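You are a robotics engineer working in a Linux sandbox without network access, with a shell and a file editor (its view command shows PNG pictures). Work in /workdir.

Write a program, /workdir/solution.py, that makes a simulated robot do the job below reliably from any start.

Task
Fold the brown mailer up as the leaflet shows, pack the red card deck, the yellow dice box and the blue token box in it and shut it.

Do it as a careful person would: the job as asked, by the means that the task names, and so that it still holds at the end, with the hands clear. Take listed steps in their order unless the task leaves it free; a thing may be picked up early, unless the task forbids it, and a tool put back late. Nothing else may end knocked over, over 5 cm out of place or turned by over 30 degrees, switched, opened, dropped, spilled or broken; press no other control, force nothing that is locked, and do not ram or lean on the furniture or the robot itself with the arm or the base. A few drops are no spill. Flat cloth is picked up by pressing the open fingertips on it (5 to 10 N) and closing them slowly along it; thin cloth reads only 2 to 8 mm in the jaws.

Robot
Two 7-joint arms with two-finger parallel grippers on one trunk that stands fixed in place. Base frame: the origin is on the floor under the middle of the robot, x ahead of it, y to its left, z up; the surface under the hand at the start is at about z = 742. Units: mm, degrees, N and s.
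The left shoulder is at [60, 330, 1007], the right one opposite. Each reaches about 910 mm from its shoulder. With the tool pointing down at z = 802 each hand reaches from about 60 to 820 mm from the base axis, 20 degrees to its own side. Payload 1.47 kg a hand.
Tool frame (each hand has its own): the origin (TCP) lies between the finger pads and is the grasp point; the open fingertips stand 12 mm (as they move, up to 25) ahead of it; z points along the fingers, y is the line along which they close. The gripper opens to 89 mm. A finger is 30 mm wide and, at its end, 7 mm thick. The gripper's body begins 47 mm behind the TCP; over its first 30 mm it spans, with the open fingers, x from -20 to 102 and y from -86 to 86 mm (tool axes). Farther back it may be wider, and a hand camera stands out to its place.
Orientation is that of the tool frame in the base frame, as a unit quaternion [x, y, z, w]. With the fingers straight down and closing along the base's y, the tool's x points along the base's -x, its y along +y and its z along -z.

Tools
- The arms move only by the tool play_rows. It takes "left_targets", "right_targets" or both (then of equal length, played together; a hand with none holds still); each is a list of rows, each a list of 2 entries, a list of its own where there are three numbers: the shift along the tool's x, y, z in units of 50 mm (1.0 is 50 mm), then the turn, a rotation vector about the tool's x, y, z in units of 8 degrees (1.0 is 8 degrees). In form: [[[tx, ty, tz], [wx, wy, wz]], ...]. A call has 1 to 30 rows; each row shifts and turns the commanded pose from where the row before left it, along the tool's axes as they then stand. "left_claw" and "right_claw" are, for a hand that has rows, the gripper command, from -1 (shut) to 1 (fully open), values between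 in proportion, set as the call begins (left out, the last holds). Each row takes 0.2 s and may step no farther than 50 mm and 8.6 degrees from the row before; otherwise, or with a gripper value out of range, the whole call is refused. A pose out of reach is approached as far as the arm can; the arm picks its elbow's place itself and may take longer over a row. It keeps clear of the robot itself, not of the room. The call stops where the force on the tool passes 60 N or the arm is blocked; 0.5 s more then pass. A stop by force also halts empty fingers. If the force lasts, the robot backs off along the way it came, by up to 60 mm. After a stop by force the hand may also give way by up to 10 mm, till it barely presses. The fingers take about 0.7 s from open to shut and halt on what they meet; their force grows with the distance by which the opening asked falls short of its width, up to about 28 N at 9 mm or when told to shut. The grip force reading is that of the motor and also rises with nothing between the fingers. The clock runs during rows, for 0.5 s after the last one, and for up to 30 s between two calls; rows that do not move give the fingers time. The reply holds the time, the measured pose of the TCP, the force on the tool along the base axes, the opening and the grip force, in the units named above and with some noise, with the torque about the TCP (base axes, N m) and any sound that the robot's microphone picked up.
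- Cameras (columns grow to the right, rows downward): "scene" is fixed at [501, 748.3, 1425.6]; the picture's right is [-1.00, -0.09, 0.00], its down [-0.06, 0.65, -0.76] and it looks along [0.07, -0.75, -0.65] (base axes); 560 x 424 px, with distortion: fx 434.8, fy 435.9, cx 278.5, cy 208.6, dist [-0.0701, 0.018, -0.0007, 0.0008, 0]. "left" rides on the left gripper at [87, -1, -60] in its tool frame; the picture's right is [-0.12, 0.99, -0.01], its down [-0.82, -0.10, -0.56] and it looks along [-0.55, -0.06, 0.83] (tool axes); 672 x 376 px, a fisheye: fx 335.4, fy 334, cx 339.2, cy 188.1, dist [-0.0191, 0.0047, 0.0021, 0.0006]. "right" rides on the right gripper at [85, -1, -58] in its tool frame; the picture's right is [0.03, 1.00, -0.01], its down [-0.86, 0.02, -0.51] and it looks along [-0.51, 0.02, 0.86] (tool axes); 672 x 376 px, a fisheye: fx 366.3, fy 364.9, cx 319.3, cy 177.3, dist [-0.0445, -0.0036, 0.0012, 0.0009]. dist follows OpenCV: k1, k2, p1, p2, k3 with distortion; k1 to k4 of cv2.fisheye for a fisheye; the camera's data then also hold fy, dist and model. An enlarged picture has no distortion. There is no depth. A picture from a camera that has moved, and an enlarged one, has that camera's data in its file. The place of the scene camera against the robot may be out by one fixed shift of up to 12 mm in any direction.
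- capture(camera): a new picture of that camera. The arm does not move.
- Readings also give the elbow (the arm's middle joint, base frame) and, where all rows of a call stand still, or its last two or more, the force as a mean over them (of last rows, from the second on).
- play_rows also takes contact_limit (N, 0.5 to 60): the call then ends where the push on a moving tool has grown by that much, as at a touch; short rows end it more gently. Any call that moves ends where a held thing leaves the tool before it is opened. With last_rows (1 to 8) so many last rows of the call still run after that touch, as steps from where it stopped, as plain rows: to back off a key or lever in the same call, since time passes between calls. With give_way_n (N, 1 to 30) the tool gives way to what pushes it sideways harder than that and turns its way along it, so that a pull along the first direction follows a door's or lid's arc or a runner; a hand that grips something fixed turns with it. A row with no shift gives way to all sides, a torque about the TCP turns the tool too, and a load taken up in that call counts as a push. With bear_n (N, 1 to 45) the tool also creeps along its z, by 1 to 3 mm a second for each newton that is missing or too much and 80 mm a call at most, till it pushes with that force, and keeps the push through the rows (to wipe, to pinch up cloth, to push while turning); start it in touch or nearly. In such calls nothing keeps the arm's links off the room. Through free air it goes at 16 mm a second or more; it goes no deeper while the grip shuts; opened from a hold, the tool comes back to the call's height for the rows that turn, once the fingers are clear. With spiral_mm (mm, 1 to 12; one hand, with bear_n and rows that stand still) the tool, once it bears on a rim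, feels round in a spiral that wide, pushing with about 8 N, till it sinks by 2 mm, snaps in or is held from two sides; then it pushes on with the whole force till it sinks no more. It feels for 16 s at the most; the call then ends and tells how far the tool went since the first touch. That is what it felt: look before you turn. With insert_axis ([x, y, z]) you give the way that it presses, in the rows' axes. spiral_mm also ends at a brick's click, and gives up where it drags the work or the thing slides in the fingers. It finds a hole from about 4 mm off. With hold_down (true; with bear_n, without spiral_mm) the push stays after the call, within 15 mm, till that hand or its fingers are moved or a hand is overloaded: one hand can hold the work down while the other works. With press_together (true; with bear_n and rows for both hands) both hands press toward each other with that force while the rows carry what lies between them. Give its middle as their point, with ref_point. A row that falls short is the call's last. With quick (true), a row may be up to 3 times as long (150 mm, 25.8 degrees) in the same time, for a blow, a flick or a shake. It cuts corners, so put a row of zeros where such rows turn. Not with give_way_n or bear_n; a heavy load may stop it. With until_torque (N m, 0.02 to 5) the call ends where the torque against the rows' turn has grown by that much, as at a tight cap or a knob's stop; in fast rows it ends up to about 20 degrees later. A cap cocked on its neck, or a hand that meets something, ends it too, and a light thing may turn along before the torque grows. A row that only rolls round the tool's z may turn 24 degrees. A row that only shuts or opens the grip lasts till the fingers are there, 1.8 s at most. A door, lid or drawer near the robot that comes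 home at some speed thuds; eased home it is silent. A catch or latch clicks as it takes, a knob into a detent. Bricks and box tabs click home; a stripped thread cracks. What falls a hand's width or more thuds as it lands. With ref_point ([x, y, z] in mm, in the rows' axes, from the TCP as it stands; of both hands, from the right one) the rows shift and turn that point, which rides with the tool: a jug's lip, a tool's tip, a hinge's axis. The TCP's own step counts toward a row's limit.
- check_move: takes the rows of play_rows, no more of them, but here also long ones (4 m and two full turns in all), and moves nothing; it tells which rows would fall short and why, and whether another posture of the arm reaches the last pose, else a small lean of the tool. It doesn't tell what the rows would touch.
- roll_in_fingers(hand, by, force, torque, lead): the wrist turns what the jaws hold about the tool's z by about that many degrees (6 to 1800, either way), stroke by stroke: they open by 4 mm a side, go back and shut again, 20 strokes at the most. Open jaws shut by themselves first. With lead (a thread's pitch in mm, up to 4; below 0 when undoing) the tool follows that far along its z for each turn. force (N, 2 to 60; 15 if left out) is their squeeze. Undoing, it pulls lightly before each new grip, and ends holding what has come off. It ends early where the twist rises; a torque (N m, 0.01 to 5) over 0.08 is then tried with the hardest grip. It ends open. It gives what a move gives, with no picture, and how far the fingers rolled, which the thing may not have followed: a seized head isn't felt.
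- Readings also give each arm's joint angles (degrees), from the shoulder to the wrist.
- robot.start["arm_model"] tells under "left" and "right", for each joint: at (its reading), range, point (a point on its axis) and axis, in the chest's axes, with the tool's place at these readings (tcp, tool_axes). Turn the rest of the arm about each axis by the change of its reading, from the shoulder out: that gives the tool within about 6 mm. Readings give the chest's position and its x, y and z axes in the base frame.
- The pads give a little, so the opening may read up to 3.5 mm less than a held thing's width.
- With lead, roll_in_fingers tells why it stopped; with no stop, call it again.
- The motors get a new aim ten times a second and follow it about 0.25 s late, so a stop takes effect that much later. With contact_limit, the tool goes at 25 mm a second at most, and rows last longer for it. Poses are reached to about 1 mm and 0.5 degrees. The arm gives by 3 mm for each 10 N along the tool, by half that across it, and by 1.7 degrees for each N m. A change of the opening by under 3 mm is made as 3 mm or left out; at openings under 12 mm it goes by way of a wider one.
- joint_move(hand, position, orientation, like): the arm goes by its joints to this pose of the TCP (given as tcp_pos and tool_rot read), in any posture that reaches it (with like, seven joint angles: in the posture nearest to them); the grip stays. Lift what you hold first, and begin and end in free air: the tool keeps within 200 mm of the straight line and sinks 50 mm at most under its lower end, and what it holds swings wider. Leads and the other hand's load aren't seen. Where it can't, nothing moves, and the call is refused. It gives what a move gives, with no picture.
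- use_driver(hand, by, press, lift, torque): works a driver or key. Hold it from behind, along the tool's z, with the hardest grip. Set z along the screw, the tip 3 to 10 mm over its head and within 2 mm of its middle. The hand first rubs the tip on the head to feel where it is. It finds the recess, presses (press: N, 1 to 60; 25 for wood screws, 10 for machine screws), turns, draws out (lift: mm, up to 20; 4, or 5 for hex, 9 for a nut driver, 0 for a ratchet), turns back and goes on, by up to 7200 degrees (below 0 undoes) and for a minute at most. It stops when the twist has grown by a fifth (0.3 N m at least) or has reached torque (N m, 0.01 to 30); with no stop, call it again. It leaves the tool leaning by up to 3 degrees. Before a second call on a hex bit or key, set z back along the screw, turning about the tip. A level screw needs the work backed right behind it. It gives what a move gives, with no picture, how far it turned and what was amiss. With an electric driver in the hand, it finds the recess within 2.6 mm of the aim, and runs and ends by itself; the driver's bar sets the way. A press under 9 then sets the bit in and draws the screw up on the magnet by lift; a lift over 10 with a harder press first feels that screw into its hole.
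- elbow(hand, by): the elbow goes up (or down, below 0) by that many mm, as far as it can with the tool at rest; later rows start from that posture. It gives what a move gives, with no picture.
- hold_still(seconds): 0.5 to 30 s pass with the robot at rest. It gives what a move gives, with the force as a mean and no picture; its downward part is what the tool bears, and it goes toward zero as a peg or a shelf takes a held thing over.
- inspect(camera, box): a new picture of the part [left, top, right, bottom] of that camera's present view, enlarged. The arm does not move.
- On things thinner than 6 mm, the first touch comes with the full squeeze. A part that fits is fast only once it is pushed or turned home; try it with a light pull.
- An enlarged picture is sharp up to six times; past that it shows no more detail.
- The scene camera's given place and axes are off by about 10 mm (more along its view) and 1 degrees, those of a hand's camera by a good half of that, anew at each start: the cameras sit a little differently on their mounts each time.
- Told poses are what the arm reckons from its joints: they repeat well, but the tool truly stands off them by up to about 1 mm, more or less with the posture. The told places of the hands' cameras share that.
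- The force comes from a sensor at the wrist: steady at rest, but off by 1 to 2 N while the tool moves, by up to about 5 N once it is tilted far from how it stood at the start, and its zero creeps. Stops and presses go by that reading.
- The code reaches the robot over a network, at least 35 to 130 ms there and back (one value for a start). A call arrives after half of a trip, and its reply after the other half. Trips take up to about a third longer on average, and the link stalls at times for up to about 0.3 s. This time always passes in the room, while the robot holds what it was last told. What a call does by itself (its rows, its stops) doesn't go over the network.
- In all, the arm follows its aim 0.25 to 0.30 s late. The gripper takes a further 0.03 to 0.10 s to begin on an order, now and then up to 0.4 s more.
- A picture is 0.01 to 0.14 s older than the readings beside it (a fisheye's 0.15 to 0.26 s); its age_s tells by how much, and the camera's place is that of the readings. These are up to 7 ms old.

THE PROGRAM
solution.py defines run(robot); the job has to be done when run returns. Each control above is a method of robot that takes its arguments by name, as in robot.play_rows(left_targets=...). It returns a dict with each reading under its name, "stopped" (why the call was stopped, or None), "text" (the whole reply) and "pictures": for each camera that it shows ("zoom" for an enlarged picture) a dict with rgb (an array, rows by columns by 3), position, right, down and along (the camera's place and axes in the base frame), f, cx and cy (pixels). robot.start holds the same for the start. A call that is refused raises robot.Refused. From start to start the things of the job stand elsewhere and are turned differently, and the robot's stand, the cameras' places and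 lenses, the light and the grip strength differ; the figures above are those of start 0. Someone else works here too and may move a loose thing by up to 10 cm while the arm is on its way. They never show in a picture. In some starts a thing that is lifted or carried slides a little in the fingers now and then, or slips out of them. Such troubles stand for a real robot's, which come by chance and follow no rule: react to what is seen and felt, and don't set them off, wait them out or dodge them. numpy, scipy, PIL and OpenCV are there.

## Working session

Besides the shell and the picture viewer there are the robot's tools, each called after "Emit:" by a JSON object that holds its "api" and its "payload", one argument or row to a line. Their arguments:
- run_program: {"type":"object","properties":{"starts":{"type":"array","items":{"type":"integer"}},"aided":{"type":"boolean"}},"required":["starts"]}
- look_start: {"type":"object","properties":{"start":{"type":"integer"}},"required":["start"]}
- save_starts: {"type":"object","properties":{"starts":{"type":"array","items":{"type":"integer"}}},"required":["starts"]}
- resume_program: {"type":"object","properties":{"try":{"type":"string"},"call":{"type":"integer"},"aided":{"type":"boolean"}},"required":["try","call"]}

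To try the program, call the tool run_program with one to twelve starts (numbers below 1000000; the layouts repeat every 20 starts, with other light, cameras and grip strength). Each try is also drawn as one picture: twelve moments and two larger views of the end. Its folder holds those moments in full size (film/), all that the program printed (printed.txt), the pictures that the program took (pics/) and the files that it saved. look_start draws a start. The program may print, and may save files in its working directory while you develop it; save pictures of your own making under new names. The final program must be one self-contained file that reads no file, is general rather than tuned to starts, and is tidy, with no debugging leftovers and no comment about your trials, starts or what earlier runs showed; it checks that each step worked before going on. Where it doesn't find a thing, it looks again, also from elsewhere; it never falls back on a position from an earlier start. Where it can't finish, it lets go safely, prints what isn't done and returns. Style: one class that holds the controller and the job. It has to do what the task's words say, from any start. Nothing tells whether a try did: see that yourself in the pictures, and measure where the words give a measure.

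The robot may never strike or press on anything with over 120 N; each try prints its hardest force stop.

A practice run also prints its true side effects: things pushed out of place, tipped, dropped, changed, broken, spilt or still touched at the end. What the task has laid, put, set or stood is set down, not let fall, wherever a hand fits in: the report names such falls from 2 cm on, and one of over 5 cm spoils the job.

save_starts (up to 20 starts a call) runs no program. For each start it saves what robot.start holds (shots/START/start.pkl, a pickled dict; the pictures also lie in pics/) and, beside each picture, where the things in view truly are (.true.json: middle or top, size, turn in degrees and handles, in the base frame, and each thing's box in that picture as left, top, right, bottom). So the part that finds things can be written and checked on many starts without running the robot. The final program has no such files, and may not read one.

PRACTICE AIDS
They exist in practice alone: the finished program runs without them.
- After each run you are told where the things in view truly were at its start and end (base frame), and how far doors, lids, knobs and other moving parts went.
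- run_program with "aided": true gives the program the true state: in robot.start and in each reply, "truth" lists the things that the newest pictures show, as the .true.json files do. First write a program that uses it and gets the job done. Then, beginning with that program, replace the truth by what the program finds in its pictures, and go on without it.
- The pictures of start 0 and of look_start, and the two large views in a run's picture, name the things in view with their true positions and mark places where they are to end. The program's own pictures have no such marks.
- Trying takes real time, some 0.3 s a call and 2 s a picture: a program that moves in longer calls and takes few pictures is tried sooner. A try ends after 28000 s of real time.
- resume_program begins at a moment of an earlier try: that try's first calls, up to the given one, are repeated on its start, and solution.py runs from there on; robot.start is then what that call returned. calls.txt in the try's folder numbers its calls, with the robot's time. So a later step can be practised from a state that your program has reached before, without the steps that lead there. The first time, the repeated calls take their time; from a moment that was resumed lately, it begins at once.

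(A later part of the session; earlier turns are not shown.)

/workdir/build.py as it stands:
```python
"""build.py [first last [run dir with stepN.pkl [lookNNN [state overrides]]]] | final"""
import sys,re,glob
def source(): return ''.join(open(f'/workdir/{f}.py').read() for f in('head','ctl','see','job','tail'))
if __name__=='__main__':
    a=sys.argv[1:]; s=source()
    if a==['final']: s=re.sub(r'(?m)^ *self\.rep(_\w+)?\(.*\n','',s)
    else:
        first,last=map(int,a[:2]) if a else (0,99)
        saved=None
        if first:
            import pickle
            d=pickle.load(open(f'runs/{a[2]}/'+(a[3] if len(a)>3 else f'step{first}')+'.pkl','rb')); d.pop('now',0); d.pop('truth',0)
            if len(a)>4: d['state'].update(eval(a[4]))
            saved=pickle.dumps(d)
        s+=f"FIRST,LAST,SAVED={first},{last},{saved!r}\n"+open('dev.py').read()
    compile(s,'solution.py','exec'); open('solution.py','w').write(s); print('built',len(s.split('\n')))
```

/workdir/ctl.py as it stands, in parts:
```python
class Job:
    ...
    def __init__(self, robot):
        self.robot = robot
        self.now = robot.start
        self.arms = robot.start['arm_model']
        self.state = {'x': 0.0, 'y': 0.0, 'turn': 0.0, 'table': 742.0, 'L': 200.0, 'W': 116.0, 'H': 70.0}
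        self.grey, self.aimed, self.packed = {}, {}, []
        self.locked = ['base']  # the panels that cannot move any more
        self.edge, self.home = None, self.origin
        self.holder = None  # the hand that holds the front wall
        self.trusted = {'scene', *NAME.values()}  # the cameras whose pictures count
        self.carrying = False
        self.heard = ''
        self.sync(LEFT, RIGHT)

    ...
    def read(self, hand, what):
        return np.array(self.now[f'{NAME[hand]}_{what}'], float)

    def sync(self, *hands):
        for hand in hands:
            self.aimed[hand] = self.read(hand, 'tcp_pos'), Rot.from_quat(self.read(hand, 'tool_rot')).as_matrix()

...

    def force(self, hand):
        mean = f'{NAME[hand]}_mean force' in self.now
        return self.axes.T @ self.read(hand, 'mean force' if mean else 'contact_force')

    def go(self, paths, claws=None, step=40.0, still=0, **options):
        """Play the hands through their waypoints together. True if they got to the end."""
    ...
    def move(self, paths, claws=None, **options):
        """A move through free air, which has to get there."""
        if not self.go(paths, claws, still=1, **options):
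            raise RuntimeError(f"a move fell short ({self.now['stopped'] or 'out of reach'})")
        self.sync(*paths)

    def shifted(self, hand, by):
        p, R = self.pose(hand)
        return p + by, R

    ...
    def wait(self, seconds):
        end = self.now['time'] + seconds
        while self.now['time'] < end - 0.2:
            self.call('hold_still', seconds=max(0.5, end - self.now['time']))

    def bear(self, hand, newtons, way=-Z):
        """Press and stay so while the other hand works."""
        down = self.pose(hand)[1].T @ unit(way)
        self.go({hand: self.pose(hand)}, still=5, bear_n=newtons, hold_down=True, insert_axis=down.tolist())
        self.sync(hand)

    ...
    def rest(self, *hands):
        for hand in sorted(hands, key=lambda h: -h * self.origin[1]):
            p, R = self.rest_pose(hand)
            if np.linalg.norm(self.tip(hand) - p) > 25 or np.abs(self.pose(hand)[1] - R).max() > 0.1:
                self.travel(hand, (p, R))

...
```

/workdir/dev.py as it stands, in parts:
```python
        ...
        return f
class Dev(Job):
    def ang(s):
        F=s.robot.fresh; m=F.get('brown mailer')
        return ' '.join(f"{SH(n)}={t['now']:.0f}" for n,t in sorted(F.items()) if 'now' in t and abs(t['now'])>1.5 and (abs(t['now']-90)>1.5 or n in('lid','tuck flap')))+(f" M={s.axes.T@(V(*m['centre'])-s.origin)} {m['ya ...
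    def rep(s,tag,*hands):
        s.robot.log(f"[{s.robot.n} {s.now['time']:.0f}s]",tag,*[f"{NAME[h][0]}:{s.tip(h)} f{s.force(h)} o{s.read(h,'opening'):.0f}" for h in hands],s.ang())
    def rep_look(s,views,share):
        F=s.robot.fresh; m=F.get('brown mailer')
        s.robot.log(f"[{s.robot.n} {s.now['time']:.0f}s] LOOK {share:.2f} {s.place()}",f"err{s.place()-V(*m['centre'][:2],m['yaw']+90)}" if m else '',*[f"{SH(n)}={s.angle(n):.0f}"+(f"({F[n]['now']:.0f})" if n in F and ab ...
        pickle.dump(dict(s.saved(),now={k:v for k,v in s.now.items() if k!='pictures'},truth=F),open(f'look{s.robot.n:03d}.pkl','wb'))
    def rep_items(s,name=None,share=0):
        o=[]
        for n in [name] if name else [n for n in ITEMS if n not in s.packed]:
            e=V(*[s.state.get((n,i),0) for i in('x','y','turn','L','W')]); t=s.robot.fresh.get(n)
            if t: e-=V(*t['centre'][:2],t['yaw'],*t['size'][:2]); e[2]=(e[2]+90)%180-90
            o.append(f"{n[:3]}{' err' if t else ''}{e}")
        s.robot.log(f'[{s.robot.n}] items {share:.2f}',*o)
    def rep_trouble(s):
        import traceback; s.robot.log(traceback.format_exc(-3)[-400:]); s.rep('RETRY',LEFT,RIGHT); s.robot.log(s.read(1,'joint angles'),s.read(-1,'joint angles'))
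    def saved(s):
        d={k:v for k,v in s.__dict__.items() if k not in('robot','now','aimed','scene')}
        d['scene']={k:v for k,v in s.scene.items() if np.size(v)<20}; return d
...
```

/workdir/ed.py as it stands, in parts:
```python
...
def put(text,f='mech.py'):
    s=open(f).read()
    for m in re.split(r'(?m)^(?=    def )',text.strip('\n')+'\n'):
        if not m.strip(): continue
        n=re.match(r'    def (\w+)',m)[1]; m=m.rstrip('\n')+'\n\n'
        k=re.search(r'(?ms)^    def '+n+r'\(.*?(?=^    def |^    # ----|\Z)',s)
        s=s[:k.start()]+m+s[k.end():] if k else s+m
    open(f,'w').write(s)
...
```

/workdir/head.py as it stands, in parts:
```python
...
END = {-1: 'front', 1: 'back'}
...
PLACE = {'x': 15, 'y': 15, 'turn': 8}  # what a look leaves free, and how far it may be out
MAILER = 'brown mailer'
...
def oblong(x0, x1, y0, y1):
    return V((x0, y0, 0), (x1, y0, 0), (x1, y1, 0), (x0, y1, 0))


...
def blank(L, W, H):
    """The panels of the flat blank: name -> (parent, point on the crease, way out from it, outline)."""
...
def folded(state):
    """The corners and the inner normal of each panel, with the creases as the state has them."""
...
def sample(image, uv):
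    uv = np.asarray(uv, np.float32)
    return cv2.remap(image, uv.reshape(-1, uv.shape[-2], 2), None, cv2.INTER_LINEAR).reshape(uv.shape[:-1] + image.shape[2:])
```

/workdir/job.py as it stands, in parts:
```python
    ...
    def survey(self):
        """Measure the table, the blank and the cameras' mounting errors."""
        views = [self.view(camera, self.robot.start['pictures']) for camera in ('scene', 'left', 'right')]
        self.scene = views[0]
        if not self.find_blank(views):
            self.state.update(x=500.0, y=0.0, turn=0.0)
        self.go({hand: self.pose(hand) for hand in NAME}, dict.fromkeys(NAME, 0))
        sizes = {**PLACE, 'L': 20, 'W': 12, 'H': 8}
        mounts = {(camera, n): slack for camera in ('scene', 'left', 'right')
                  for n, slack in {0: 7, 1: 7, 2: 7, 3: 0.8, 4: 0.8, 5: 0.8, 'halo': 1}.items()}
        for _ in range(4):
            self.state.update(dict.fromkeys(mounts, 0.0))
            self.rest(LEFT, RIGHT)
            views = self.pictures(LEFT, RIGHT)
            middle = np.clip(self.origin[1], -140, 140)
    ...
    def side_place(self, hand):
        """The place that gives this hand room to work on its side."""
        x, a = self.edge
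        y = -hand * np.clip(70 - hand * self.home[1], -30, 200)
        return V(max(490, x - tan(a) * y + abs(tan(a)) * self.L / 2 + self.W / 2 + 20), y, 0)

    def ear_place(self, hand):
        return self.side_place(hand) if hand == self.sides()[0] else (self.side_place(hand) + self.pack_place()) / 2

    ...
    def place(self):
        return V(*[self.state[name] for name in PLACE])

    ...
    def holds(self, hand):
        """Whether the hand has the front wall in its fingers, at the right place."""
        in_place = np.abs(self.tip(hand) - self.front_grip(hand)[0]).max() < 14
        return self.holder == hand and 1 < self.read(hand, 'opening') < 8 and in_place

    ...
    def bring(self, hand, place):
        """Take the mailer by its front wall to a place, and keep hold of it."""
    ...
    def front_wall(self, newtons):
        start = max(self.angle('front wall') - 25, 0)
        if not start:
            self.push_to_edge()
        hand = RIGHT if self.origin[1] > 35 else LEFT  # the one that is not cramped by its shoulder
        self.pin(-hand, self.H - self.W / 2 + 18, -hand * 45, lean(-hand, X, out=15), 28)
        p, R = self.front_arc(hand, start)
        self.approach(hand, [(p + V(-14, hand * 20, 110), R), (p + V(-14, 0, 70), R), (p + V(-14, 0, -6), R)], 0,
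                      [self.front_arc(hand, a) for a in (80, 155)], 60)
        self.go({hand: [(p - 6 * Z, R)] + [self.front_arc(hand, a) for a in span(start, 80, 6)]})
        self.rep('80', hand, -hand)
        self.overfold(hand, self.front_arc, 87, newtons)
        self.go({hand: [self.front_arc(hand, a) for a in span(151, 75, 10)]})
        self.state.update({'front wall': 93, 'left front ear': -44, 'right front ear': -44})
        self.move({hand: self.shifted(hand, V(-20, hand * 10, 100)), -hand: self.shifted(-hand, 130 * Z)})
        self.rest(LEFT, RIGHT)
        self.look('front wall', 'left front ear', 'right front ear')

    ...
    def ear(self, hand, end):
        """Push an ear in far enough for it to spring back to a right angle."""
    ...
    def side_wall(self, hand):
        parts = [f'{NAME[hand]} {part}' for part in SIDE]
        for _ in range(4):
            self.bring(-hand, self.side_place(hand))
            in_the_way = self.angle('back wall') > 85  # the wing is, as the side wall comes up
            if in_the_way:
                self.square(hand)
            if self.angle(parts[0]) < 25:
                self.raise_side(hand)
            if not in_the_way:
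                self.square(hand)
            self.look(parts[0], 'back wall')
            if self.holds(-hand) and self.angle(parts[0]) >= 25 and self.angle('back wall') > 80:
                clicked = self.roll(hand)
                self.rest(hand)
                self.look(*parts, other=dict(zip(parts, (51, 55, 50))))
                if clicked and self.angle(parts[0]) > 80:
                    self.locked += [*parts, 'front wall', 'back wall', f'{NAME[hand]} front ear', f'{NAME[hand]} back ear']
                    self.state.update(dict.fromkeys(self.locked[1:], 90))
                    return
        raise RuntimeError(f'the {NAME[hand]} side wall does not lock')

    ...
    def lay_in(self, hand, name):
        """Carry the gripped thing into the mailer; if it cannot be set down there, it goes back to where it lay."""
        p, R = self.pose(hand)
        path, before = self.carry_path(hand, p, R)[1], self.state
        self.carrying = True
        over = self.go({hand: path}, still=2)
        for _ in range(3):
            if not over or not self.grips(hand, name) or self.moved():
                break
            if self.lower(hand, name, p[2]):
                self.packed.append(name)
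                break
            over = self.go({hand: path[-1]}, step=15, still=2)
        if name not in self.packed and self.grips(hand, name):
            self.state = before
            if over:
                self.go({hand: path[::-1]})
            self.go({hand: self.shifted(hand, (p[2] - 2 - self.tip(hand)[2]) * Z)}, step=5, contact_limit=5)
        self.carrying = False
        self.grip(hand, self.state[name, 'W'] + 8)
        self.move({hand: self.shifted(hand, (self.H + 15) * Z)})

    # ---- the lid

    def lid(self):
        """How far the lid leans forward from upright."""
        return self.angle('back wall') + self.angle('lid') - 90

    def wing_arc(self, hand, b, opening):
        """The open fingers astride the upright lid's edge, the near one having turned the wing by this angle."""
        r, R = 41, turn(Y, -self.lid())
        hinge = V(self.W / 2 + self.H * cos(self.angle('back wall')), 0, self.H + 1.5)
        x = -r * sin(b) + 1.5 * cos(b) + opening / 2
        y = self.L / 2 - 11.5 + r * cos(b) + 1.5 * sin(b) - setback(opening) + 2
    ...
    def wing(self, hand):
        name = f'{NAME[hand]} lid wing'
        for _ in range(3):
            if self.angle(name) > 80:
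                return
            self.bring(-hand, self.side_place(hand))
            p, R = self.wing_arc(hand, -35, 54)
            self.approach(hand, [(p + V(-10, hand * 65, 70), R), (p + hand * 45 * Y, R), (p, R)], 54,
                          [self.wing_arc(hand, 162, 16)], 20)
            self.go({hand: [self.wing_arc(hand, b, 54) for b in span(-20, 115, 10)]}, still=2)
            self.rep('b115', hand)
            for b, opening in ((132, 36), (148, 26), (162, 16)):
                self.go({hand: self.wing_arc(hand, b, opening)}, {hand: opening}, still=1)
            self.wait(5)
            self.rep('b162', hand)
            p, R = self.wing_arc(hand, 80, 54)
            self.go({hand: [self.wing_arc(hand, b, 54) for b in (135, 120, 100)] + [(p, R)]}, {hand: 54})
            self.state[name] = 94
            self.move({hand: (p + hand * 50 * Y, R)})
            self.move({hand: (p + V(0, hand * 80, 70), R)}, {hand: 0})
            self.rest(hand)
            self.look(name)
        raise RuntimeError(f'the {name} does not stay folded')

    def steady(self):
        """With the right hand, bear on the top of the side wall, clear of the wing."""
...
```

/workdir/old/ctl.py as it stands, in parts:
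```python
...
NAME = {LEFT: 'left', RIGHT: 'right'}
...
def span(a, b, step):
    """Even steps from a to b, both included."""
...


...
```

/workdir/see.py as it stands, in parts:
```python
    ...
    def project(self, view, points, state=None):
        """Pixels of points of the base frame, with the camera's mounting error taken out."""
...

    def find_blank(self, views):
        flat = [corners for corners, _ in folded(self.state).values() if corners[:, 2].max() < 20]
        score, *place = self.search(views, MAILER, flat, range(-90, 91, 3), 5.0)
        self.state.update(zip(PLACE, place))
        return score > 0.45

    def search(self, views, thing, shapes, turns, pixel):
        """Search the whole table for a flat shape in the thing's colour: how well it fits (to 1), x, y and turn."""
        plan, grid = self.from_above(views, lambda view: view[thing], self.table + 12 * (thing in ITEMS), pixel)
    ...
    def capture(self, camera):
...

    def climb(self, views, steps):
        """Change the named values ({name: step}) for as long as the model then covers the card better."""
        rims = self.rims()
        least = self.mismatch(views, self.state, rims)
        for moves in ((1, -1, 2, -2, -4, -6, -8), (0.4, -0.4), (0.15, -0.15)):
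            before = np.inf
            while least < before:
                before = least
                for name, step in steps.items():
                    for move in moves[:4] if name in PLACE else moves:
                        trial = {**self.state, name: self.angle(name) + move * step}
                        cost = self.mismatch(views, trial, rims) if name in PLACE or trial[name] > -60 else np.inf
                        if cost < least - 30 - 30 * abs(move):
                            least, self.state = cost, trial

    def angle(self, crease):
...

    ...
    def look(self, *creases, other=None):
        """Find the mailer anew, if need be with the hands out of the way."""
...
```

```bash
cd /workdir && for d in runs/06[146]_* runs/087_*; do grep -B1 "passed its limit" $d/log.txt | sed 's/  */ /g; s/the force on the tool passed.*//; s/[LR]FE=[0-9-]*//g' | tr '\n' ' ' | cut -c1-260 | sed "s/^/${d#runs/} /"; done | grep . ; echo; grep -h " far " runs/087_*/log.txt | grep " FW=1[3-6]" | sed 's/  */ /g; s/[LR]FE=[0-9-]*//g' | cut -c1-170
```

```text
061_start19 [40 60s] on item l:[187.6 357.9 14.1] f[-1.2 0.6 4.5] o0 M=[ 0.9 -0.8 1.3] 0 t0  # 41 ['stopped in row 5 (left hand):  
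061_start20 [84 121s] dragged l:[-41.7 208.2 -17.6] f[-49.1 -0.3 4.5] o0 r:[ -47.9 -158.5 -0.4] f[ 2.4 -0.4 4.3] o0 M=[-40.3 24.1 1.5] -25 t0  # 85 ['stopped in row 3 (left hand):  --  raise RuntimeError(f"a move fell short ({self.now['stopped'] or 'out of reach'})") Runt
061_start21 [60 94s] 150 l:[-10.1 29.1 39.3] f[-6.6 1. 6.6] o0 r:[ 40.3 -42.8 2.1] f[ 0.5 -0.1 27.5] o0 FW=140   M=[5.9 2.2 1.5] -2 t0  # 62 ['stopped (right hand):  
064_start29 [74 115s] 150 l:[-11.3 28.1 40.3] f[-5.4 2.2 8.4] o0 r:[ 38. -44.5 1.9] f[-2.4 -1.6 28.5] o0 FW=141   M=[4.4 1.2 1.3] -1 t0  # 76 ['stopped (right hand):  
064_start38 [74 110s] 150 r:[-13.8 -28.8 38.1] f[-5.3 -1.9 6.3] o0 l:[36.8 43.7 2.5] f[ 0.1 -0.7 27.7] o0 FW=140   M=[ 5.6 -1.6 1.3] 2 t0  # 76 ['stopped (left hand):  
066_start41 [64 95s] 150 l:[-9.8 29.2 39.8] f[-6.1 2.7 6.1] o0 r:[ 39.7 -43.9 2.4] f[-0.2 -0.3 26.8] o0 FW=141   M=[5.2 1.1 1.3] -1 t0  # 66 ['stopped (right hand):  
087_start41 [64 96s] 150 l:[-9.7 29.2 40.2] f[-5.3 2.2 6. ] o0 r:[ 40.8 -43.5 2.5] f[-1. -0.5 27.7] o0 FW=140   M=[5.6 1.6 1.3] -2 t0  # 66 ['stopped (right hand):  
087_start51 [79 124s] 150 l:[-11.8 29. 38.1] f[-9.1 2.9 7.1] o0 r:[ 38.8 -43.8 2.1] f[-3.4 -4. 28.1] o0 FW=141   M=[4.5 1.9 1.5] -2 t0  # 81 ['stopped (right hand):  
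087_start55 [107 158s] 150 l:[-22.2 29.1 34.5] f[-6.4 2.3 7.8] o0 r:[ 26.5 -44.6 2.3] f[-0.5 -0.5 26.3] o0 FW=140   M=[5.3 1.4 1.4] -1 t0  # 108 ['stopped in row 3 (right hand):  

[93 145s] far l:[-9.8 28.1 20.8] f[-12.3 8.2 27.7] o0 r:[ 32.2 -43.4 2.8] f[-0.1 -1.6 28.4] o0 FW=162   M=[6.7 2.4 1.6] -2 t0
[67 103s] far l:[ 4.8 27.3 26.5] f[-1.5 2.5 5.6] o0 r:[ 43.1 -45.4 3.3] f[-0.3 -1. 3.1] o0 FW=158   M=[10.5 0.3 1.3] -3 t0
[67 107s] far r:[ -8.6 -27.4 20.4] f[-13.8 -6. 25.3] o0 l:[29.8 44.1 2.2] f[ 2.3 2.6 27.9] o0 FW=162   M=[ 7.7 -1.9 1.1] 2 t0
[108 161s] far l:[-5.7 27.9 21.6] f[-18. 11.5 23.4] o0 r:[ 33.5 -43.6 2. ] f[-6.4 -4. 27.5] o0 FW=162   M=[4.4 0.9 1.5] -1 t0
[80 124s] far r:[-10.3 -28.3 22. ] f[-15.2 -11.5 24.6] o0 l:[28.7 45.4 2.3] f[-1.7 4.1 27.8] o0 FW=162   M=[ 3.3 -0.6 0.6] 1 t0
[80 127s] far l:[-6.3 28.6 23.4] f[-17.2 9.2 24. ] o0 r:[ 34.5 -43.7 2.3] f[-3.7 -4.9 26.7] o0 FW=162   M=[3.9 1.3 1.8] -2 t0
[80 124s] far l:[-0.9 27.7 22.5] f[-13.3 8.8 27. ] o0 r:[ 40.5 -43.4 2.1] f[-2.5 -2. 26.3] o0 FW=162   M=[5.3 2.8 1.5] -2 t0
[66 100s] far l:[-4.5 28.3 20.3] f[-14.2 9.2 26.5] o0 r:[ 35.9 -43.2 2.2] f[ 0.1 -2.7 27.4] o0 FW=162   M=[7.6 2. 1.1] -2 t0
[82 131s] far l:[-0.6 28.2 26.1] f[-4.1 1.9 5.1] o0 r:[ 40.2 -44.2 3.3] f[-0.2 -1.6 2.8] o0 FW=158   M=[6.5 2. 1.5] -3 t0
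[67 106s] far l:[-4.7 27.1 20.5] f[-13.3 9. 26.8] o0 r:[ 35.8 -44.6 2.3] f[ 0.8 -2. 27.7] o0 FW=162   M=[6.9 2. 1.4] -3 t0
[109 164s] far l:[-20.5 28.6 35.9] f[-0.9 1.4 5.5] o0 r:[ 27.5 -44.8 3.1] f[-1. -1.3 3.9] o0 FW=138   M=[8.4 1. 1.4] -2 t0
[108 152s] far r:[ 9.2 -27.5 23.6] f[-13.2 -6.2 25.2] o0 l:[43.2 46.2 2.4] f[ 3.8 2.6 27.7] o0 FW=162   M=[12.3 -0.9 1.4] 4 t0
```

```bash
cd /workdir && python3 - <<'E'
from ed import *
put('''
    def stands_at(self, place, slack=15):
        return np.abs((self.place() - place) / (slack, slack, 4)).max() < 1

    def overfold(self, hand, arc, start, newtons):
        """Push a long wall over, press it down as far as it goes, and let the crease set."""
        self.go({hand: [arc(hand, a) for a in span(start, 150, 7)]})
        self.rep('150', hand, -hand)
        for _ in range(2):
            self.bear(hand, newtons, arc(hand, 160)[0] - arc(hand, 155)[0])
            if not self.now['stopped']:
                break
            self.sync(-hand)
            self.bear(-hand, 22)  # a stop by force ends the other hand's hold too
        self.wait(5)
        self.rep('far', hand, -hand)

    def ears(self, hand):
        """Fold the two ears of one side."""
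        names = {end: f'{NAME[hand]} {END[end]} ear' for end in (1, -1)}
        ends = list(names)
        for _ in range(3):
            self.bring(-hand, self.ear_place(hand))
            held_at = self.place()
            for end in ends:
                self.ear(hand, end)
            self.rest(hand)
            self.look(*names.values())
            if self.stands_at(held_at, 6):  # else it has slid in the fingers, and the push has fallen short
                ends = [end for end, name in names.items() if self.angle(name) < 76]
            if not ends:
                return
        raise RuntimeError(f'the {NAME[hand]} ears do not stay folded')
''','job.py')
rep('''            if self.holds(-hand) and self.angle(parts[0]) >= 25 and self.angle('back wall') > 80:
''','''            if self.angle(parts[0]) < 25:  # an ear that stands out presses it down again
                self.ears(hand)
            elif self.holds(-hand) and self.angle('back wall') > 80:
''','job.py')
rep('''            if self.angle(name) > 80:
                return
            self.bring(-hand, self.side_place(hand))
''','''            self.bring(-hand, self.side_place(hand))
            held_at = self.place()
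''','job.py')
rep('''            self.look(name)
''','''            self.look(name)
            if self.stands_at(held_at, 8) and self.angle(name) > 70:
                return
''','job.py')
rep('''        self.look('front wall', 'left front ear', 'right front ear')''','''        self.look('front wall', 'left front ear', 'right front ear', other={'front wall': 72, 'left front ear': 0, 'right front ear': 0})''','job.py')
rep("trial[name] > -60","-60 < trial[name] < 115",'see.py')
rep('''        self.move({hand: self.shifted(hand, (self.H + 15) * Z)})
''','''        self.move({hand: self.shifted(hand, (self.H + 15) * Z)})
        if name in self.packed and not self.tops_stack(hand, name):
            self.packed.remove(name)

    def tops_stack(self, hand, name):
        """Whether the hand's camera sees this thing on top of those in the mailer."""
        self.wait(0.5)
        view = self.capture(NAME[hand])
        top = oblong(-10, 25, -8, 8) + (3 + sum(self.state[n, 'H'] for n in self.packed)) * Z
        seen = sample(view[name], self.project(view, top @ self.axes.T + self.origin))
        self.rep(f'seen {seen}')
        return seen.mean() > 0.4
''','job.py')
rep('''        if not self.find_blank(views):
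            self.state.update(x=500.0, y=0.0, turn=0.0)
''','''        self.find_blank(views)
''','job.py')
put('''
    def find_blank(self, views):
        """Search the table for the flat blank. True if it is there."""
        score, *place = self.search(views, MAILER, [corners for corners, _ in folded(self.state).values()], range(-90, 91, 3), 5.0)
        if score > 0.45:
            self.state.update(zip(PLACE, place))
        return score > 0.45
''','see.py')
rep("""        self.state = {'x': 0.0,""","""        # First guesses, which only aim the cameras: the survey measures them all.
        self.state = {'x': 500.0,""",'ctl.py')
rep('''    def force(self, hand):
        mean = f'{NAME[hand]}_mean force' in self.now
        return self.axes.T @ self.read(hand, 'mean force' if mean else 'contact_force')

''','','ctl.py')
rep('''class Dev(Job):
''','''class Dev(Job):
    def force(self, hand):
        mean = f'{NAME[hand]}_mean force' in self.now
        return self.axes.T @ self.read(hand, 'mean force' if mean else 'contact_force')
''','dev.py')
E
grep -n "self.force" job.py see.py ctl.py tail.py; python3 build.py
```

```text
built 1674
```

Emit:
{"api": "run_program", "payload": {
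  "starts": [52,55,53,54,56,58,59,60,63,65,66,67],
  "aided": true
}}

```text
start 52: the program ran to its end; ended at 812 s after 558 calls; force stops 0; side effects: none; picture: runs/088_start52/film.png
truly, at the start (base frame, mm): brown mailer middle [555.0, -46.0, 748.0], turned -107.0 degrees; red card deck middle [728.0, -399.0, 754.0], turned -27.0 degrees; brown mailer inside top [558.0, -47.0, 749.0], turned -107.0 degrees; yellow dice box middle [525.0, 363.0, 754.0], turned -9.0 degrees; blue token box middle [638.0, -293.0, 754.0], turned -155.0 degrees; brown mailer left front ear middle [505.0, 96.0, 748.0], turned to -0.0 degrees (shut 90.0, open 0.0); brown mailer front wall middle [469.0, -20.0, 748.0], turned to 0.0 degrees (shut 90.0, open 0.0); brown mailer left outer wall middle [594.0, 83.0, 748.0], turned to -0.0 degrees (shut 90.0, open 0.0); brown mailer left wall top middle [604.0, 119.0, 748.0], turned to 0.0 degrees (shut 90.0, open 0.0); brown mailer right front ear middle [435.0, -137.0, 748.0], turned to -0.0 degrees (shut 90.0, open 0.0); energy drink can middle [664.0, -595.0, 807.0], turned -138.0 degrees; brown mailer left inner wall middle [615.0, 154.0, 748.0], turned to 0.0 degrees (shut 90.0, open 0.0); brown mailer right outer wall middle [516.0, -175.0, 748.0], turned to -0.0 degrees (shut 90.0, open 0.0); brown mailer left back ear middle [674.0, 45.0, 748.0], turned to 0.0 degrees (shut 90.0, open 0.0)
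truly, at the end (base frame, mm): brown mailer right wall top middle [487.0, -146.0, 816.0], turned to 85.7 degrees (shut 90.0, open 0.0); brown mailer left wall top middle [483.0, 49.0, 816.0], turned to 85.5 degrees (shut 90.0, open 0.0); brown mailer right lid wing middle [487.0, -137.0, 791.0], turned to 91.4 degrees (shut 90.0, open 0.0); brown mailer left lid wing middle [484.0, 38.0, 791.0], turned to 94.8 degrees (shut 90.0, open 0.0); brown mailer right outer wall middle [487.0, -149.0, 782.0], turned to 89.6 degrees (shut 90.0, open 0.0); brown mailer left outer wall middle [483.0, 52.0, 782.0], turned to 89.6 degrees (shut 90.0, open 0.0); brown mailer right inner wall middle [487.0, -142.0, 783.0], turned to 93.7 degrees (shut 90.0, open 0.0); brown mailer left inner wall middle [483.0, 45.0, 783.0], turned to 93.9 degrees (shut 90.0, open 0.0); brown mailer lid middle [485.0, -48.0, 816.0], turned to 89.0 degrees (shut 90.0, open 0.0); brown mailer tuck flap middle [432.0, -49.0, 785.0], turned to 90.7 degrees (shut 90.0, open 0.0); brown mailer front wall middle [429.0, -49.0, 782.0], turned to 89.2 degrees (shut 90.0, open 0.0); brown mailer back wall middle [539.0, -48.0, 782.0], turned to 91.1 degrees (shut 90.0, open 0.0)
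truly, parts that move: brown mailer left front ear turns from 90 (shut) to 0 (open) degrees: -0 at the start, -78.9 to 157 on the way, 89.5 at the end; brown mailer front wall turns from 90 (shut) to 0 (open) degrees: 0 at the start, 0 to 161.8 on the way, 89.2 at the end; brown mailer left outer wall turns from 90 (shut) to 0 (open) degrees: -0 at the start, -0 to 90.4 on the way, 89.6 at the end; brown mailer left wall top turns from 90 (shut) to 0 (open) degrees: 0 at the start, 0 to 98.6 on the way, 85.5 at the end; brown mailer right front ear turns from 90 (shut) to 0 (open) degrees: -0 at the start, -78.9 to 154.9 on the way, 89.5 at the end; brown mailer left inner wall turns from 90 (shut) to 0 (open) degrees: 0 at the start, 0 to 109.3 on the way, 93.9 at the end; brown mailer right outer wall turns from 90 (shut) to 0 (open) degrees: -0 at the start, -0 to 90.4 on the way, 89.6 at the end; brown mailer left back ear turns from 90 (shut) to 0 (open) degrees: 0 at the start, -45.7 to 145.8 on the way, 90 at the end
cpu 36

start 55: the program ran to its end; ended at 791 s after 534 calls; force stops 0; side effects: none; picture: runs/088_start55/film.png
truly, at the start (base frame, mm): brown mailer middle [533.0, -137.0, 743.0], turned -48.0 degrees; red card deck middle [657.0, -430.0, 750.0], turned 123.0 degrees; brown mailer inside top [536.0, -135.0, 745.0], turned -48.0 degrees; yellow dice box middle [475.0, -411.0, 750.0], turned 25.0 degrees; blue token box middle [766.0, 222.0, 750.0], turned -180.0 degrees; brown mailer left inner wall middle [403.0, 8.0, 743.0], turned to 0.0 degrees (shut 90.0, open 0.0); brown mailer left back ear middle [524.0, 8.0, 743.0], turned to 0.0 degrees (shut 90.0, open 0.0); brown mailer left wall top middle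 [427.0, -18.0, 743.0], turned to 0.0 degrees (shut 90.0, open 0.0); brown mailer left outer wall middle [451.0, -45.0, 743.0], turned to -0.0 degrees (shut 90.0, open 0.0); brown mailer right front ear middle [542.0, -282.0, 743.0], turned to -0.0 degrees (shut 90.0, open 0.0); brown mailer left lid wing middle [599.0, 60.0, 743.0], turned to 0.0 degrees (shut 90.0, open 0.0); brown mailer front wall middle [465.0, -198.0, 743.0], turned to 0.0 degrees (shut 90.0, open 0.0); brown mailer left front ear middle [390.0, -112.0, 743.0], turned to -0.0 degrees (shut 90.0, open 0.0); brown mailer back wall middle [601.0, -76.0, 743.0], turned to -0.0 degrees (shut 90.0, open 0.0); brown mailer right outer wall middle [615.0, -230.0, 743.0], turned to -0.0 degrees (shut 90.0, open 0.0); brown mailer right wall top middle [639.0, -257.0, 743.0], turned to 0.0 degrees (shut 90.0, open 0.0)
truly, at the end (base frame, mm): brown mailer right wall top middle [486.0, -165.0, 808.0], turned to 87.8 degrees (shut 90.0, open 0.0); brown mailer left wall top middle [479.0, 11.0, 808.0], turned to 87.6 degrees (shut 90.0, open 0.0); brown mailer right lid wing middle [486.0, -155.0, 784.0], turned to 94.5 degrees (shut 90.0, open 0.0); brown mailer right outer wall middle [486.0, -168.0, 776.0], turned to 89.6 degrees (shut 90.0, open 0.0); brown mailer left lid wing middle [480.0, 1.0, 784.0], turned to 95.3 degrees (shut 90.0, open 0.0); brown mailer right inner wall middle [485.0, -161.0, 776.0], turned to 91.6 degrees (shut 90.0, open 0.0); brown mailer left outer wall middle [479.0, 14.0, 776.0], turned to 89.6 degrees (shut 90.0, open 0.0); brown mailer left inner wall middle [479.0, 7.0, 777.0], turned to 91.7 degrees (shut 90.0, open 0.0); brown mailer lid middle [483.0, -77.0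, 808.0], turned to 89.1 degrees (shut 90.0, open 0.0); brown mailer tuck flap middle [426.0, -79.0, 779.0], turned to 90.5 degrees (shut 90.0, open 0.0); brown mailer front wall middle [423.0, -79.0, 775.0], turned to 89.2 degrees (shut 90.0, open 0.0); brown mailer back wall middle [541.0, -75.0, 776.0], turned to 91.1 degrees (shut 90.0, open 0.0)
truly, parts that move: brown mailer left inner wall turns from 90 (shut) to 0 (open) degrees: 0 at the start, -0.1 to 109.3 on the way, 91.7 at the end; brown mailer left back ear turns from 90 (shut) to 0 (open) degrees: 0 at the start, -31.8 to 146 on the way, 89.5 at the end; brown mailer left wall top turns from 90 (shut) to 0 (open) degrees: 0 at the start, 0 to 98.9 on the way, 87.6 at the end; brown mailer left outer wall turns from 90 (shut) to 0 (open) degrees: -0 at the start, -0 to 90.4 on the way, 89.6 at the end; brown mailer right front ear turns from 90 (shut) to 0 (open) degrees: -0 at the start, -78.9 to 156.5 on the way, 89.5 at the end; brown mailer left lid wing turns from 90 (shut) to 0 (open) degrees: 0 at the start, -4.9 to 163.3 on the way, 95.3 at the end; brown mailer front wall turns from 90 (shut) to 0 (open) degrees: 0 at the start, 0 to 161.8 on the way, 89.2 at the end; brown mailer left front ear turns from 90 (shut) to 0 (open) degrees: -0 at the start, -78.9 to 156.5 on the way, 89.5 at the end
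cpu 35

start 53: the program ran to its end; ended at 765 s after 524 calls; force stops 0; side effects: none; picture: runs/088_start53/film.png
truly, at the start (base frame, mm): brown mailer middle [457.0, 5.0, 735.0], turned -78.0 degrees; red card deck middle [532.0, -316.0, 742.0], turned 134.0 degrees; brown mailer inside top [461.0, 6.0, 737.0], turned -78.0 degrees; yellow dice box middle [571.0, 452.0, 742.0], turned 62.0 degrees; blue token box middle [725.0, -213.0, 742.0], turned 17.0 degrees; brown mailer left outer wall middle [427.0, 143.0, 735.0], turned to -0.0 degrees (shut 90.0, open 0.0); brown mailer left wall top middle [420.0, 179.0, 735.0], turned to 0.0 degrees (shut 90.0, open 0.0); brown mailer left back ear middle [517.0, 151.0, 735.0], turned to 0.0 degrees (shut 90.0, open 0.0); brown mailer left inner wall middle [412.0, 214.0, 735.0], turned to 0.0 degrees (shut 90.0, open 0.0); brown mailer left front ear middle [342.0, 113.0, 735.0], turned to -0.0 degrees (shut 90.0, open 0.0); brown mailer back wall middle [546.0, 24.0, 735.0], turned to -0.0 degrees (shut 90.0, open 0.0); brown mailer front wall middle [369.0, -14.0, 735.0], turned to -0.0 degrees (shut 90.0, open 0.0); brown mailer left lid wing middle [608.0, 161.0, 735.0], turned to 0.0 degrees (shut 90.0, open 0.0); brown mailer right front ear middle [397.0, -141.0, 735.0], turned to -0.0 degrees (shut 90.0, open 0.0); brown mailer right outer wall middle [487.0, -134.0, 735.0], turned to -0.0 degrees (shut 90.0, open 0.0); brown mailer right wall top middle [494.0, -170.0, 735.0], turned to 0.0 degrees (shut 90.0, open 0.0)
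truly, at the end (base frame, mm): brown mailer right wall top middle [485.0, -103.0, 802.0], turned to 87.5 degrees (shut 90.0, open 0.0); brown mailer left wall top middle [482.0, 107.0, 802.0], turned to 89.0 degrees (shut 90.0, open 0.0); brown mailer right lid wing middle [486.0, -93.0, 777.0], turned to 94.1 degrees (shut 90.0, open 0.0); brown mailer left lid wing middle [483.0, 97.0, 777.0], turned to 94.4 degrees (shut 90.0, open 0.0); brown mailer right outer wall middle [485.0, -106.0, 769.0], turned to 89.6 degrees (shut 90.0, open 0.0); brown mailer left outer wall middle [482.0, 110.0, 769.0], turned to 89.6 degrees (shut 90.0, open 0.0); brown mailer right inner wall middle [485.0, -99.0, 769.0], turned to 91.9 degrees (shut 90.0, open 0.0); brown mailer left inner wall middle [482.0, 103.0, 769.0], turned to 90.4 degrees (shut 90.0, open 0.0); brown mailer lid middle [484.0, 2.0, 802.0], turned to 88.7 degrees (shut 90.0, open 0.0); brown mailer tuck flap middle [429.0, 1.0, 772.0], turned to 90.9 degrees (shut 90.0, open 0.0); brown mailer front wall middle [426.0, 1.0, 768.0], turned to 89.2 degrees (shut 90.0, open 0.0); brown mailer back wall middle [541.0, 3.0, 769.0], turned to 91.1 degrees (shut 90.0, open 0.0)
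truly, parts that move: brown mailer left outer wall turns from 90 (shut) to 0 (open) degrees: -0 at the start, -0 to 90.4 on the way, 89.6 at the end; brown mailer left wall top turns from 90 (shut) to 0 (open) degrees: 0 at the start, 0 to 98.5 on the way, 89 at the end; brown mailer left back ear turns from 90 (shut) to 0 (open) degrees: 0 at the start, -57 to 148 on the way, 89.5 at the end; brown mailer left inner wall turns from 90 (shut) to 0 (open) degrees: 0 at the start, -0.1 to 109.4 on the way, 90.4 at the end; brown mailer left front ear turns from 90 (shut) to 0 (open) degrees: -0 at the start, -78.9 to 154 on the way, 89.5 at the end; brown mailer back wall turns from 90 (shut) to 0 (open) degrees: -0 at the start, -0.1 to 157 on the way, 91.1 at the end; brown mailer front wall turns from 90 (shut) to 0 (open) degrees: -0 at the start, -0 to 161.7 on the way, 89.2 at the end; brown mailer left lid wing turns from 90 (shut) to 0 (open) degrees: 0 at the start, -4.5 to 161.6 on the way, 94.4 at the end
cpu 36

start 54: the program ran to its end; ended at 767 s after 505 calls; force stops 0; side effects: none; picture: runs/088_start54/film.png
truly, at the start (base frame, mm): brown mailer middle [512.0, 91.0, 736.0], turned -64.0 degrees; red card deck middle [676.0, 393.0, 743.0], turned -78.0 degrees; brown mailer inside top [516.0, 93.0, 738.0], turned -64.0 degrees; yellow dice box middle [473.0, -287.0, 742.0], turned 3.0 degrees; blue token box middle [684.0, -297.0, 743.0], turned -49.0 degrees; brown mailer left outer wall middle [453.0, 211.0, 736.0], turned to -0.0 degrees (shut 90.0, open 0.0); brown mailer left front ear middle [380.0, 158.0, 736.0], turned to -0.0 degrees (shut 90.0, open 0.0); brown mailer left wall top middle [436.0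, 247.0, 736.0], turned to 0.0 degrees (shut 90.0, open 0.0); brown mailer left inner wall middle [418.0, 282.0, 736.0], turned to 0.0 degrees (shut 90.0, open 0.0); brown mailer left back ear middle [540.0, 237.0, 736.0], turned to 0.0 degrees (shut 90.0, open 0.0); brown mailer front wall middle [432.0, 51.0, 736.0], turned to -0.0 degrees (shut 90.0, open 0.0); brown mailer back wall middle [594.0, 131.0, 736.0], turned to -0.0 degrees (shut 90.0, open 0.0); brown mailer right front ear middle [485.0, -54.0, 736.0], turned to -0.0 degrees (shut 90.0, open 0.0); brown mailer left lid wing middle [623.0, 272.0, 736.0], turned to 0.0 degrees (shut 90.0, open 0.0); brown mailer right inner wall middle [607.0, -100.0, 736.0], turned to 0.0 degrees (shut 90.0, open 0.0); brown mailer right wall top middle [589.0, -65.0, 736.0], turned to 0.0 degrees (shut 90.0, open 0.0)
truly, at the end (base frame, mm): brown mailer right wall top middle [485.0, -77.0, 809.0], turned to 83.5 degrees (shut 90.0, open 0.0); brown mailer left wall top middle [477.0, 112.0, 809.0], turned to 85.7 degrees (shut 90.0, open 0.0); brown mailer right lid wing middle [485.0, -66.0, 782.0], turned to 95.1 degrees (shut 90.0, open 0.0); brown mailer left lid wing middle [479.0, 102.0, 782.0], turned to 94.0 degrees (shut 90.0, open 0.0); brown mailer right outer wall middle [485.0, -80.0, 773.0], turned to 89.7 degrees (shut 90.0, open 0.0); brown mailer left outer wall middle [477.0, 116.0, 773.0], turned to 89.7 degrees (shut 90.0, open 0.0); brown mailer right inner wall middle [485.0, -73.0, 774.0], turned to 95.9 degrees (shut 90.0, open 0.0); brown mailer left inner wall middle [478.0, 109.0, 774.0], turned to 94.3 degrees (shut 90.0, open 0.0); brown mailer lid middle [481.0, 18.0, 809.0], turned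 to 89.3 degrees (shut 90.0, open 0.0); brown mailer tuck flap middle [430.0, 16.0, 776.0], turned to 90.4 degrees (shut 90.0, open 0.0); brown mailer front wall middle [427.0, 16.0, 772.0], turned to 89.3 degrees (shut 90.0, open 0.0); brown mailer back wall middle [535.0, 20.0, 773.0], turned to 91.0 degrees (shut 90.0, open 0.0)
truly, parts that move: brown mailer left outer wall turns from 90 (shut) to 0 (open) degrees: -0 at the start, -0 to 90.3 on the way, 89.7 at the end; brown mailer left front ear turns from 90 (shut) to 0 (open) degrees: -0 at the start, -78.9 to 154.2 on the way, 89.5 at the end; brown mailer left wall top turns from 90 (shut) to 0 (open) degrees: 0 at the start, 0 to 98.4 on the way, 85.7 at the end; brown mailer left inner wall turns from 90 (shut) to 0 (open) degrees: 0 at the start, 0 to 109.7 on the way, 94.3 at the end; brown mailer left back ear turns from 90 (shut) to 0 (open) degrees: 0 at the start, -28.7 to 144.7 on the way, 89.5 at the end; brown mailer front wall turns from 90 (shut) to 0 (open) degrees: -0 at the start, -0 to 162 on the way, 89.3 at the end; brown mailer back wall turns from 90 (shut) to 0 (open) degrees: -0 at the start, -0.1 to 149.5 on the way, 91 at the end; brown mailer right front ear turns from 90 (shut) to 0 (open) degrees: -0 at the start, -78.9 to 153 on the way, 89.5 at the end
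cpu 31

start 56: the program ran to its end; ended at 827 s after 556 calls; force stops 0; side effects: none; picture: runs/088_start56/film.png
truly, at the start (base frame, mm): brown mailer middle [499.0, -126.0, 736.0], turned -89.0 degrees; red card deck middle [664.0, 124.0, 743.0], turned 80.0 degrees; brown mailer inside top [503.0, -126.0, 738.0], turned -89.0 degrees; yellow dice box middle [532.0, -520.0, 743.0], turned -47.0 degrees; blue token box middle [397.0, -498.0, 743.0], turned 50.0 degrees; brown mailer left outer wall middle [496.0, 10.0, 736.0], turned to -0.0 degrees (shut 90.0, open 0.0); brown mailer left wall top middle [496.0, 51.0, 736.0], turned to 0.0 degrees (shut 90.0, open 0.0); brown mailer left inner wall middle [495.0, 91.0, 736.0], turned to 0.0 degrees (shut 90.0, open 0.0); brown mailer left front ear middle [402.0, -6.0, 736.0], turned to -0.0 degrees (shut 90.0, open 0.0); brown mailer left back ear middle [592.0, -3.0, 736.0], turned to 0.0 degrees (shut 90.0, open 0.0); brown mailer front wall middle [403.0, -128.0, 736.0], turned to -0.0 degrees (shut 90.0, open 0.0); brown mailer back wall middle [596.0, -124.0, 736.0], turned to -0.0 degrees (shut 90.0, open 0.0); brown mailer right inner wall middle [503.0, -343.0, 736.0], turned to 0.0 degrees (shut 90.0, open 0.0); brown mailer left lid wing middle [688.0, -7.0, 736.0], turned to 0.0 degrees (shut 90.0, open 0.0); brown mailer right wall top middle [502.0, -303.0, 736.0], turned to 0.0 degrees (shut 90.0, open 0.0); brown mailer lid middle [690.0, -122.0, 736.0], turned to -0.0 degrees (shut 90.0, open 0.0)
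truly, at the end (base frame, mm): brown mailer right wall top middle [486.0, -168.0, 811.0], turned to 91.7 degrees (shut 90.0, open 0.0); brown mailer left wall top middle [483.0, 22.0, 812.0], turned to 85.2 degrees (shut 90.0, open 0.0); brown mailer right lid wing middle [486.0, -158.0, 783.0], turned to 94.6 degrees (shut 90.0, open 0.0); brown mailer left lid wing middle [483.0, 13.0, 783.0], turned to 93.4 degrees (shut 90.0, open 0.0); brown mailer right outer wall middle [486.0, -172.0, 774.0], turned to 89.6 degrees (shut 90.0, open 0.0); brown mailer left outer wall middle [483.0, 26.0, 774.0], turned to 89.7 degrees (shut 90.0, open 0.0); brown mailer right inner wall middle [486.0, -165.0, 774.0], turned to 87.7 degrees (shut 90.0, open 0.0); brown mailer left inner wall middle [483.0, 19.0, 775.0], turned to 94.2 degrees (shut 90.0, open 0.0); brown mailer lid middle [484.0, -73.0, 811.0], turned to 88.9 degrees (shut 90.0, open 0.0); brown mailer tuck flap middle [428.0, -74.0, 778.0], turned to 90.8 degrees (shut 90.0, open 0.0); brown mailer front wall middle [425.0, -74.0, 774.0], turned to 89.3 degrees (shut 90.0, open 0.0); brown mailer back wall middle [543.0, -72.0, 774.0], turned to 91.0 degrees (shut 90.0, open 0.0)
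truly, parts that move: brown mailer left outer wall turns from 90 (shut) to 0 (open) degrees: -0 at the start, -0 to 90.3 on the way, 89.7 at the end; brown mailer left wall top turns from 90 (shut) to 0 (open) degrees: 0 at the start, 0 to 98.4 on the way, 85.2 at the end; brown mailer left inner wall turns from 90 (shut) to 0 (open) degrees: 0 at the start, 0 to 109.5 on the way, 94.2 at the end; brown mailer left front ear turns from 90 (shut) to 0 (open) degrees: -0 at the start, -78.9 to 154.5 on the way, 89.5 at the end; brown mailer left back ear turns from 90 (shut) to 0 (open) degrees: 0 at the start, -77.4 to 146.4 on the way, 89.5 at the end; brown mailer front wall turns from 90 (shut) to 0 (open) degrees: -0 at the start, -0 to 161.8 on the way, 89.3 at the end; brown mailer back wall turns from 90 (shut) to 0 (open) degrees: -0 at the start, -0 to 162.3 on the way, 91 at the end; brown mailer right inner wall turns from 90 (shut) to 0 (open) degrees: 0 at the start, 0 to 110.3 on the way, 87.7 at the end
cpu 35

start 58: the program ran to its end; ended at 790 s after 528 calls; force stops 0; side effects: none; picture: runs/088_start58/film.png
truly, at the start (base frame, mm): brown mailer middle [564.0, 108.0, 740.0], turned -107.0 degrees; red card deck middle [704.0, 424.0, 746.0], turned -142.0 degrees; brown mailer inside top [568.0, 107.0, 742.0], turned -107.0 degrees; yellow dice box middle [573.0, -216.0, 747.0], turned -112.0 degrees; blue token box middle [714.0, -284.0, 748.0], turned -47.0 degrees; brown mailer left front ear middle [514.0, 252.0, 740.0], turned to -0.0 degrees (shut 90.0, open 0.0); brown mailer right inner wall middle [503.0, -97.0, 740.0], turned to 0.0 degrees (shut 90.0, open 0.0); brown mailer front wall middle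 [478.0, 134.0, 740.0], turned to 0.0 degrees (shut 90.0, open 0.0); brown mailer right wall top middle [514.0, -61.0, 740.0], turned to 0.0 degrees (shut 90.0, open 0.0); brown mailer left outer wall middle [604.0, 240.0, 740.0], turned to -0.0 degrees (shut 90.0, open 0.0); brown mailer left wall top middle [615.0, 277.0, 740.0], turned to 0.0 degrees (shut 90.0, open 0.0); brown mailer right outer wall middle [525.0, -23.0, 740.0], turned to -0.0 degrees (shut 90.0, open 0.0); brown mailer left inner wall middle [626.0, 314.0, 740.0], turned to 0.0 degrees (shut 90.0, open 0.0); brown mailer right front ear middle [443.0, 16.0, 740.0], turned to -0.0 degrees (shut 90.0, open 0.0); brown mailer right back ear middle [615.0, -35.0, 740.0], turned to 0.0 degrees (shut 90.0, open 0.0); brown mailer left back ear middle [685.0, 201.0, 740.0], turned to 0.0 degrees (shut 90.0, open 0.0)
truly, at the end (base frame, mm): brown mailer right wall top middle [518.0, -85.0, 812.0], turned to 85.3 degrees (shut 90.0, open 0.0); brown mailer left wall top middle [509.0, 112.0, 812.0], turned to 87.5 degrees (shut 90.0, open 0.0); brown mailer right lid wing middle [518.0, -75.0, 785.0], turned to 95.4 degrees (shut 90.0, open 0.0); brown mailer right outer wall middle [518.0, -89.0, 776.0], turned to 89.6 degrees (shut 90.0, open 0.0); brown mailer left lid wing middle [510.0, 100.0, 785.0], turned to 97.0 degrees (shut 90.0, open 0.0); brown mailer right inner wall middle [518.0, -82.0, 777.0], turned to 94.1 degrees (shut 90.0, open 0.0); brown mailer left outer wall middle [509.0, 115.0, 776.0], turned to 89.6 degrees (shut 90.0, open 0.0); brown mailer left inner wall middle [509.0, 108.0, 777.0], turned to 91.9 degrees (shut 90.0, open 0.0); brown mailer lid middle [514.0,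 13.0, 811.0], turned to 89.3 degrees (shut 90.0, open 0.0); brown mailer tuck flap middle [461.0, 11.0, 779.0], turned to 90.3 degrees (shut 90.0, open 0.0); brown mailer front wall middle [458.0, 11.0, 776.0], turned to 89.2 degrees (shut 90.0, open 0.0); brown mailer back wall middle [568.0, 16.0, 776.0], turned to 91.1 degrees (shut 90.0, open 0.0)
truly, parts that move: brown mailer left front ear turns from 90 (shut) to 0 (open) degrees: -0 at the start, -78.9 to 156.8 on the way, 89.5 at the end; brown mailer right inner wall turns from 90 (shut) to 0 (open) degrees: 0 at the start, 0 to 104.5 on the way, 94.1 at the end; brown mailer front wall turns from 90 (shut) to 0 (open) degrees: 0 at the start, 0 to 161.7 on the way, 89.2 at the end; brown mailer right wall top turns from 90 (shut) to 0 (open) degrees: 0 at the start, -0.1 to 98.2 on the way, 85.3 at the end; brown mailer left outer wall turns from 90 (shut) to 0 (open) degrees: -0 at the start, -0.3 to 90.4 on the way, 89.6 at the end; brown mailer left wall top turns from 90 (shut) to 0 (open) degrees: 0 at the start, 0 to 98.2 on the way, 87.5 at the end; brown mailer right outer wall turns from 90 (shut) to 0 (open) degrees: -0 at the start, -0 to 90.4 on the way, 89.6 at the end; brown mailer left inner wall turns from 90 (shut) to 0 (open) degrees: 0 at the start, 0 to 109.3 on the way, 91.9 at the end
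cpu 31

start 59: the program ran to its end; ended at 801 s after 546 calls; force stops 1, the hardest at 60 N; side effects: none; picture: runs/088_start59/film.png
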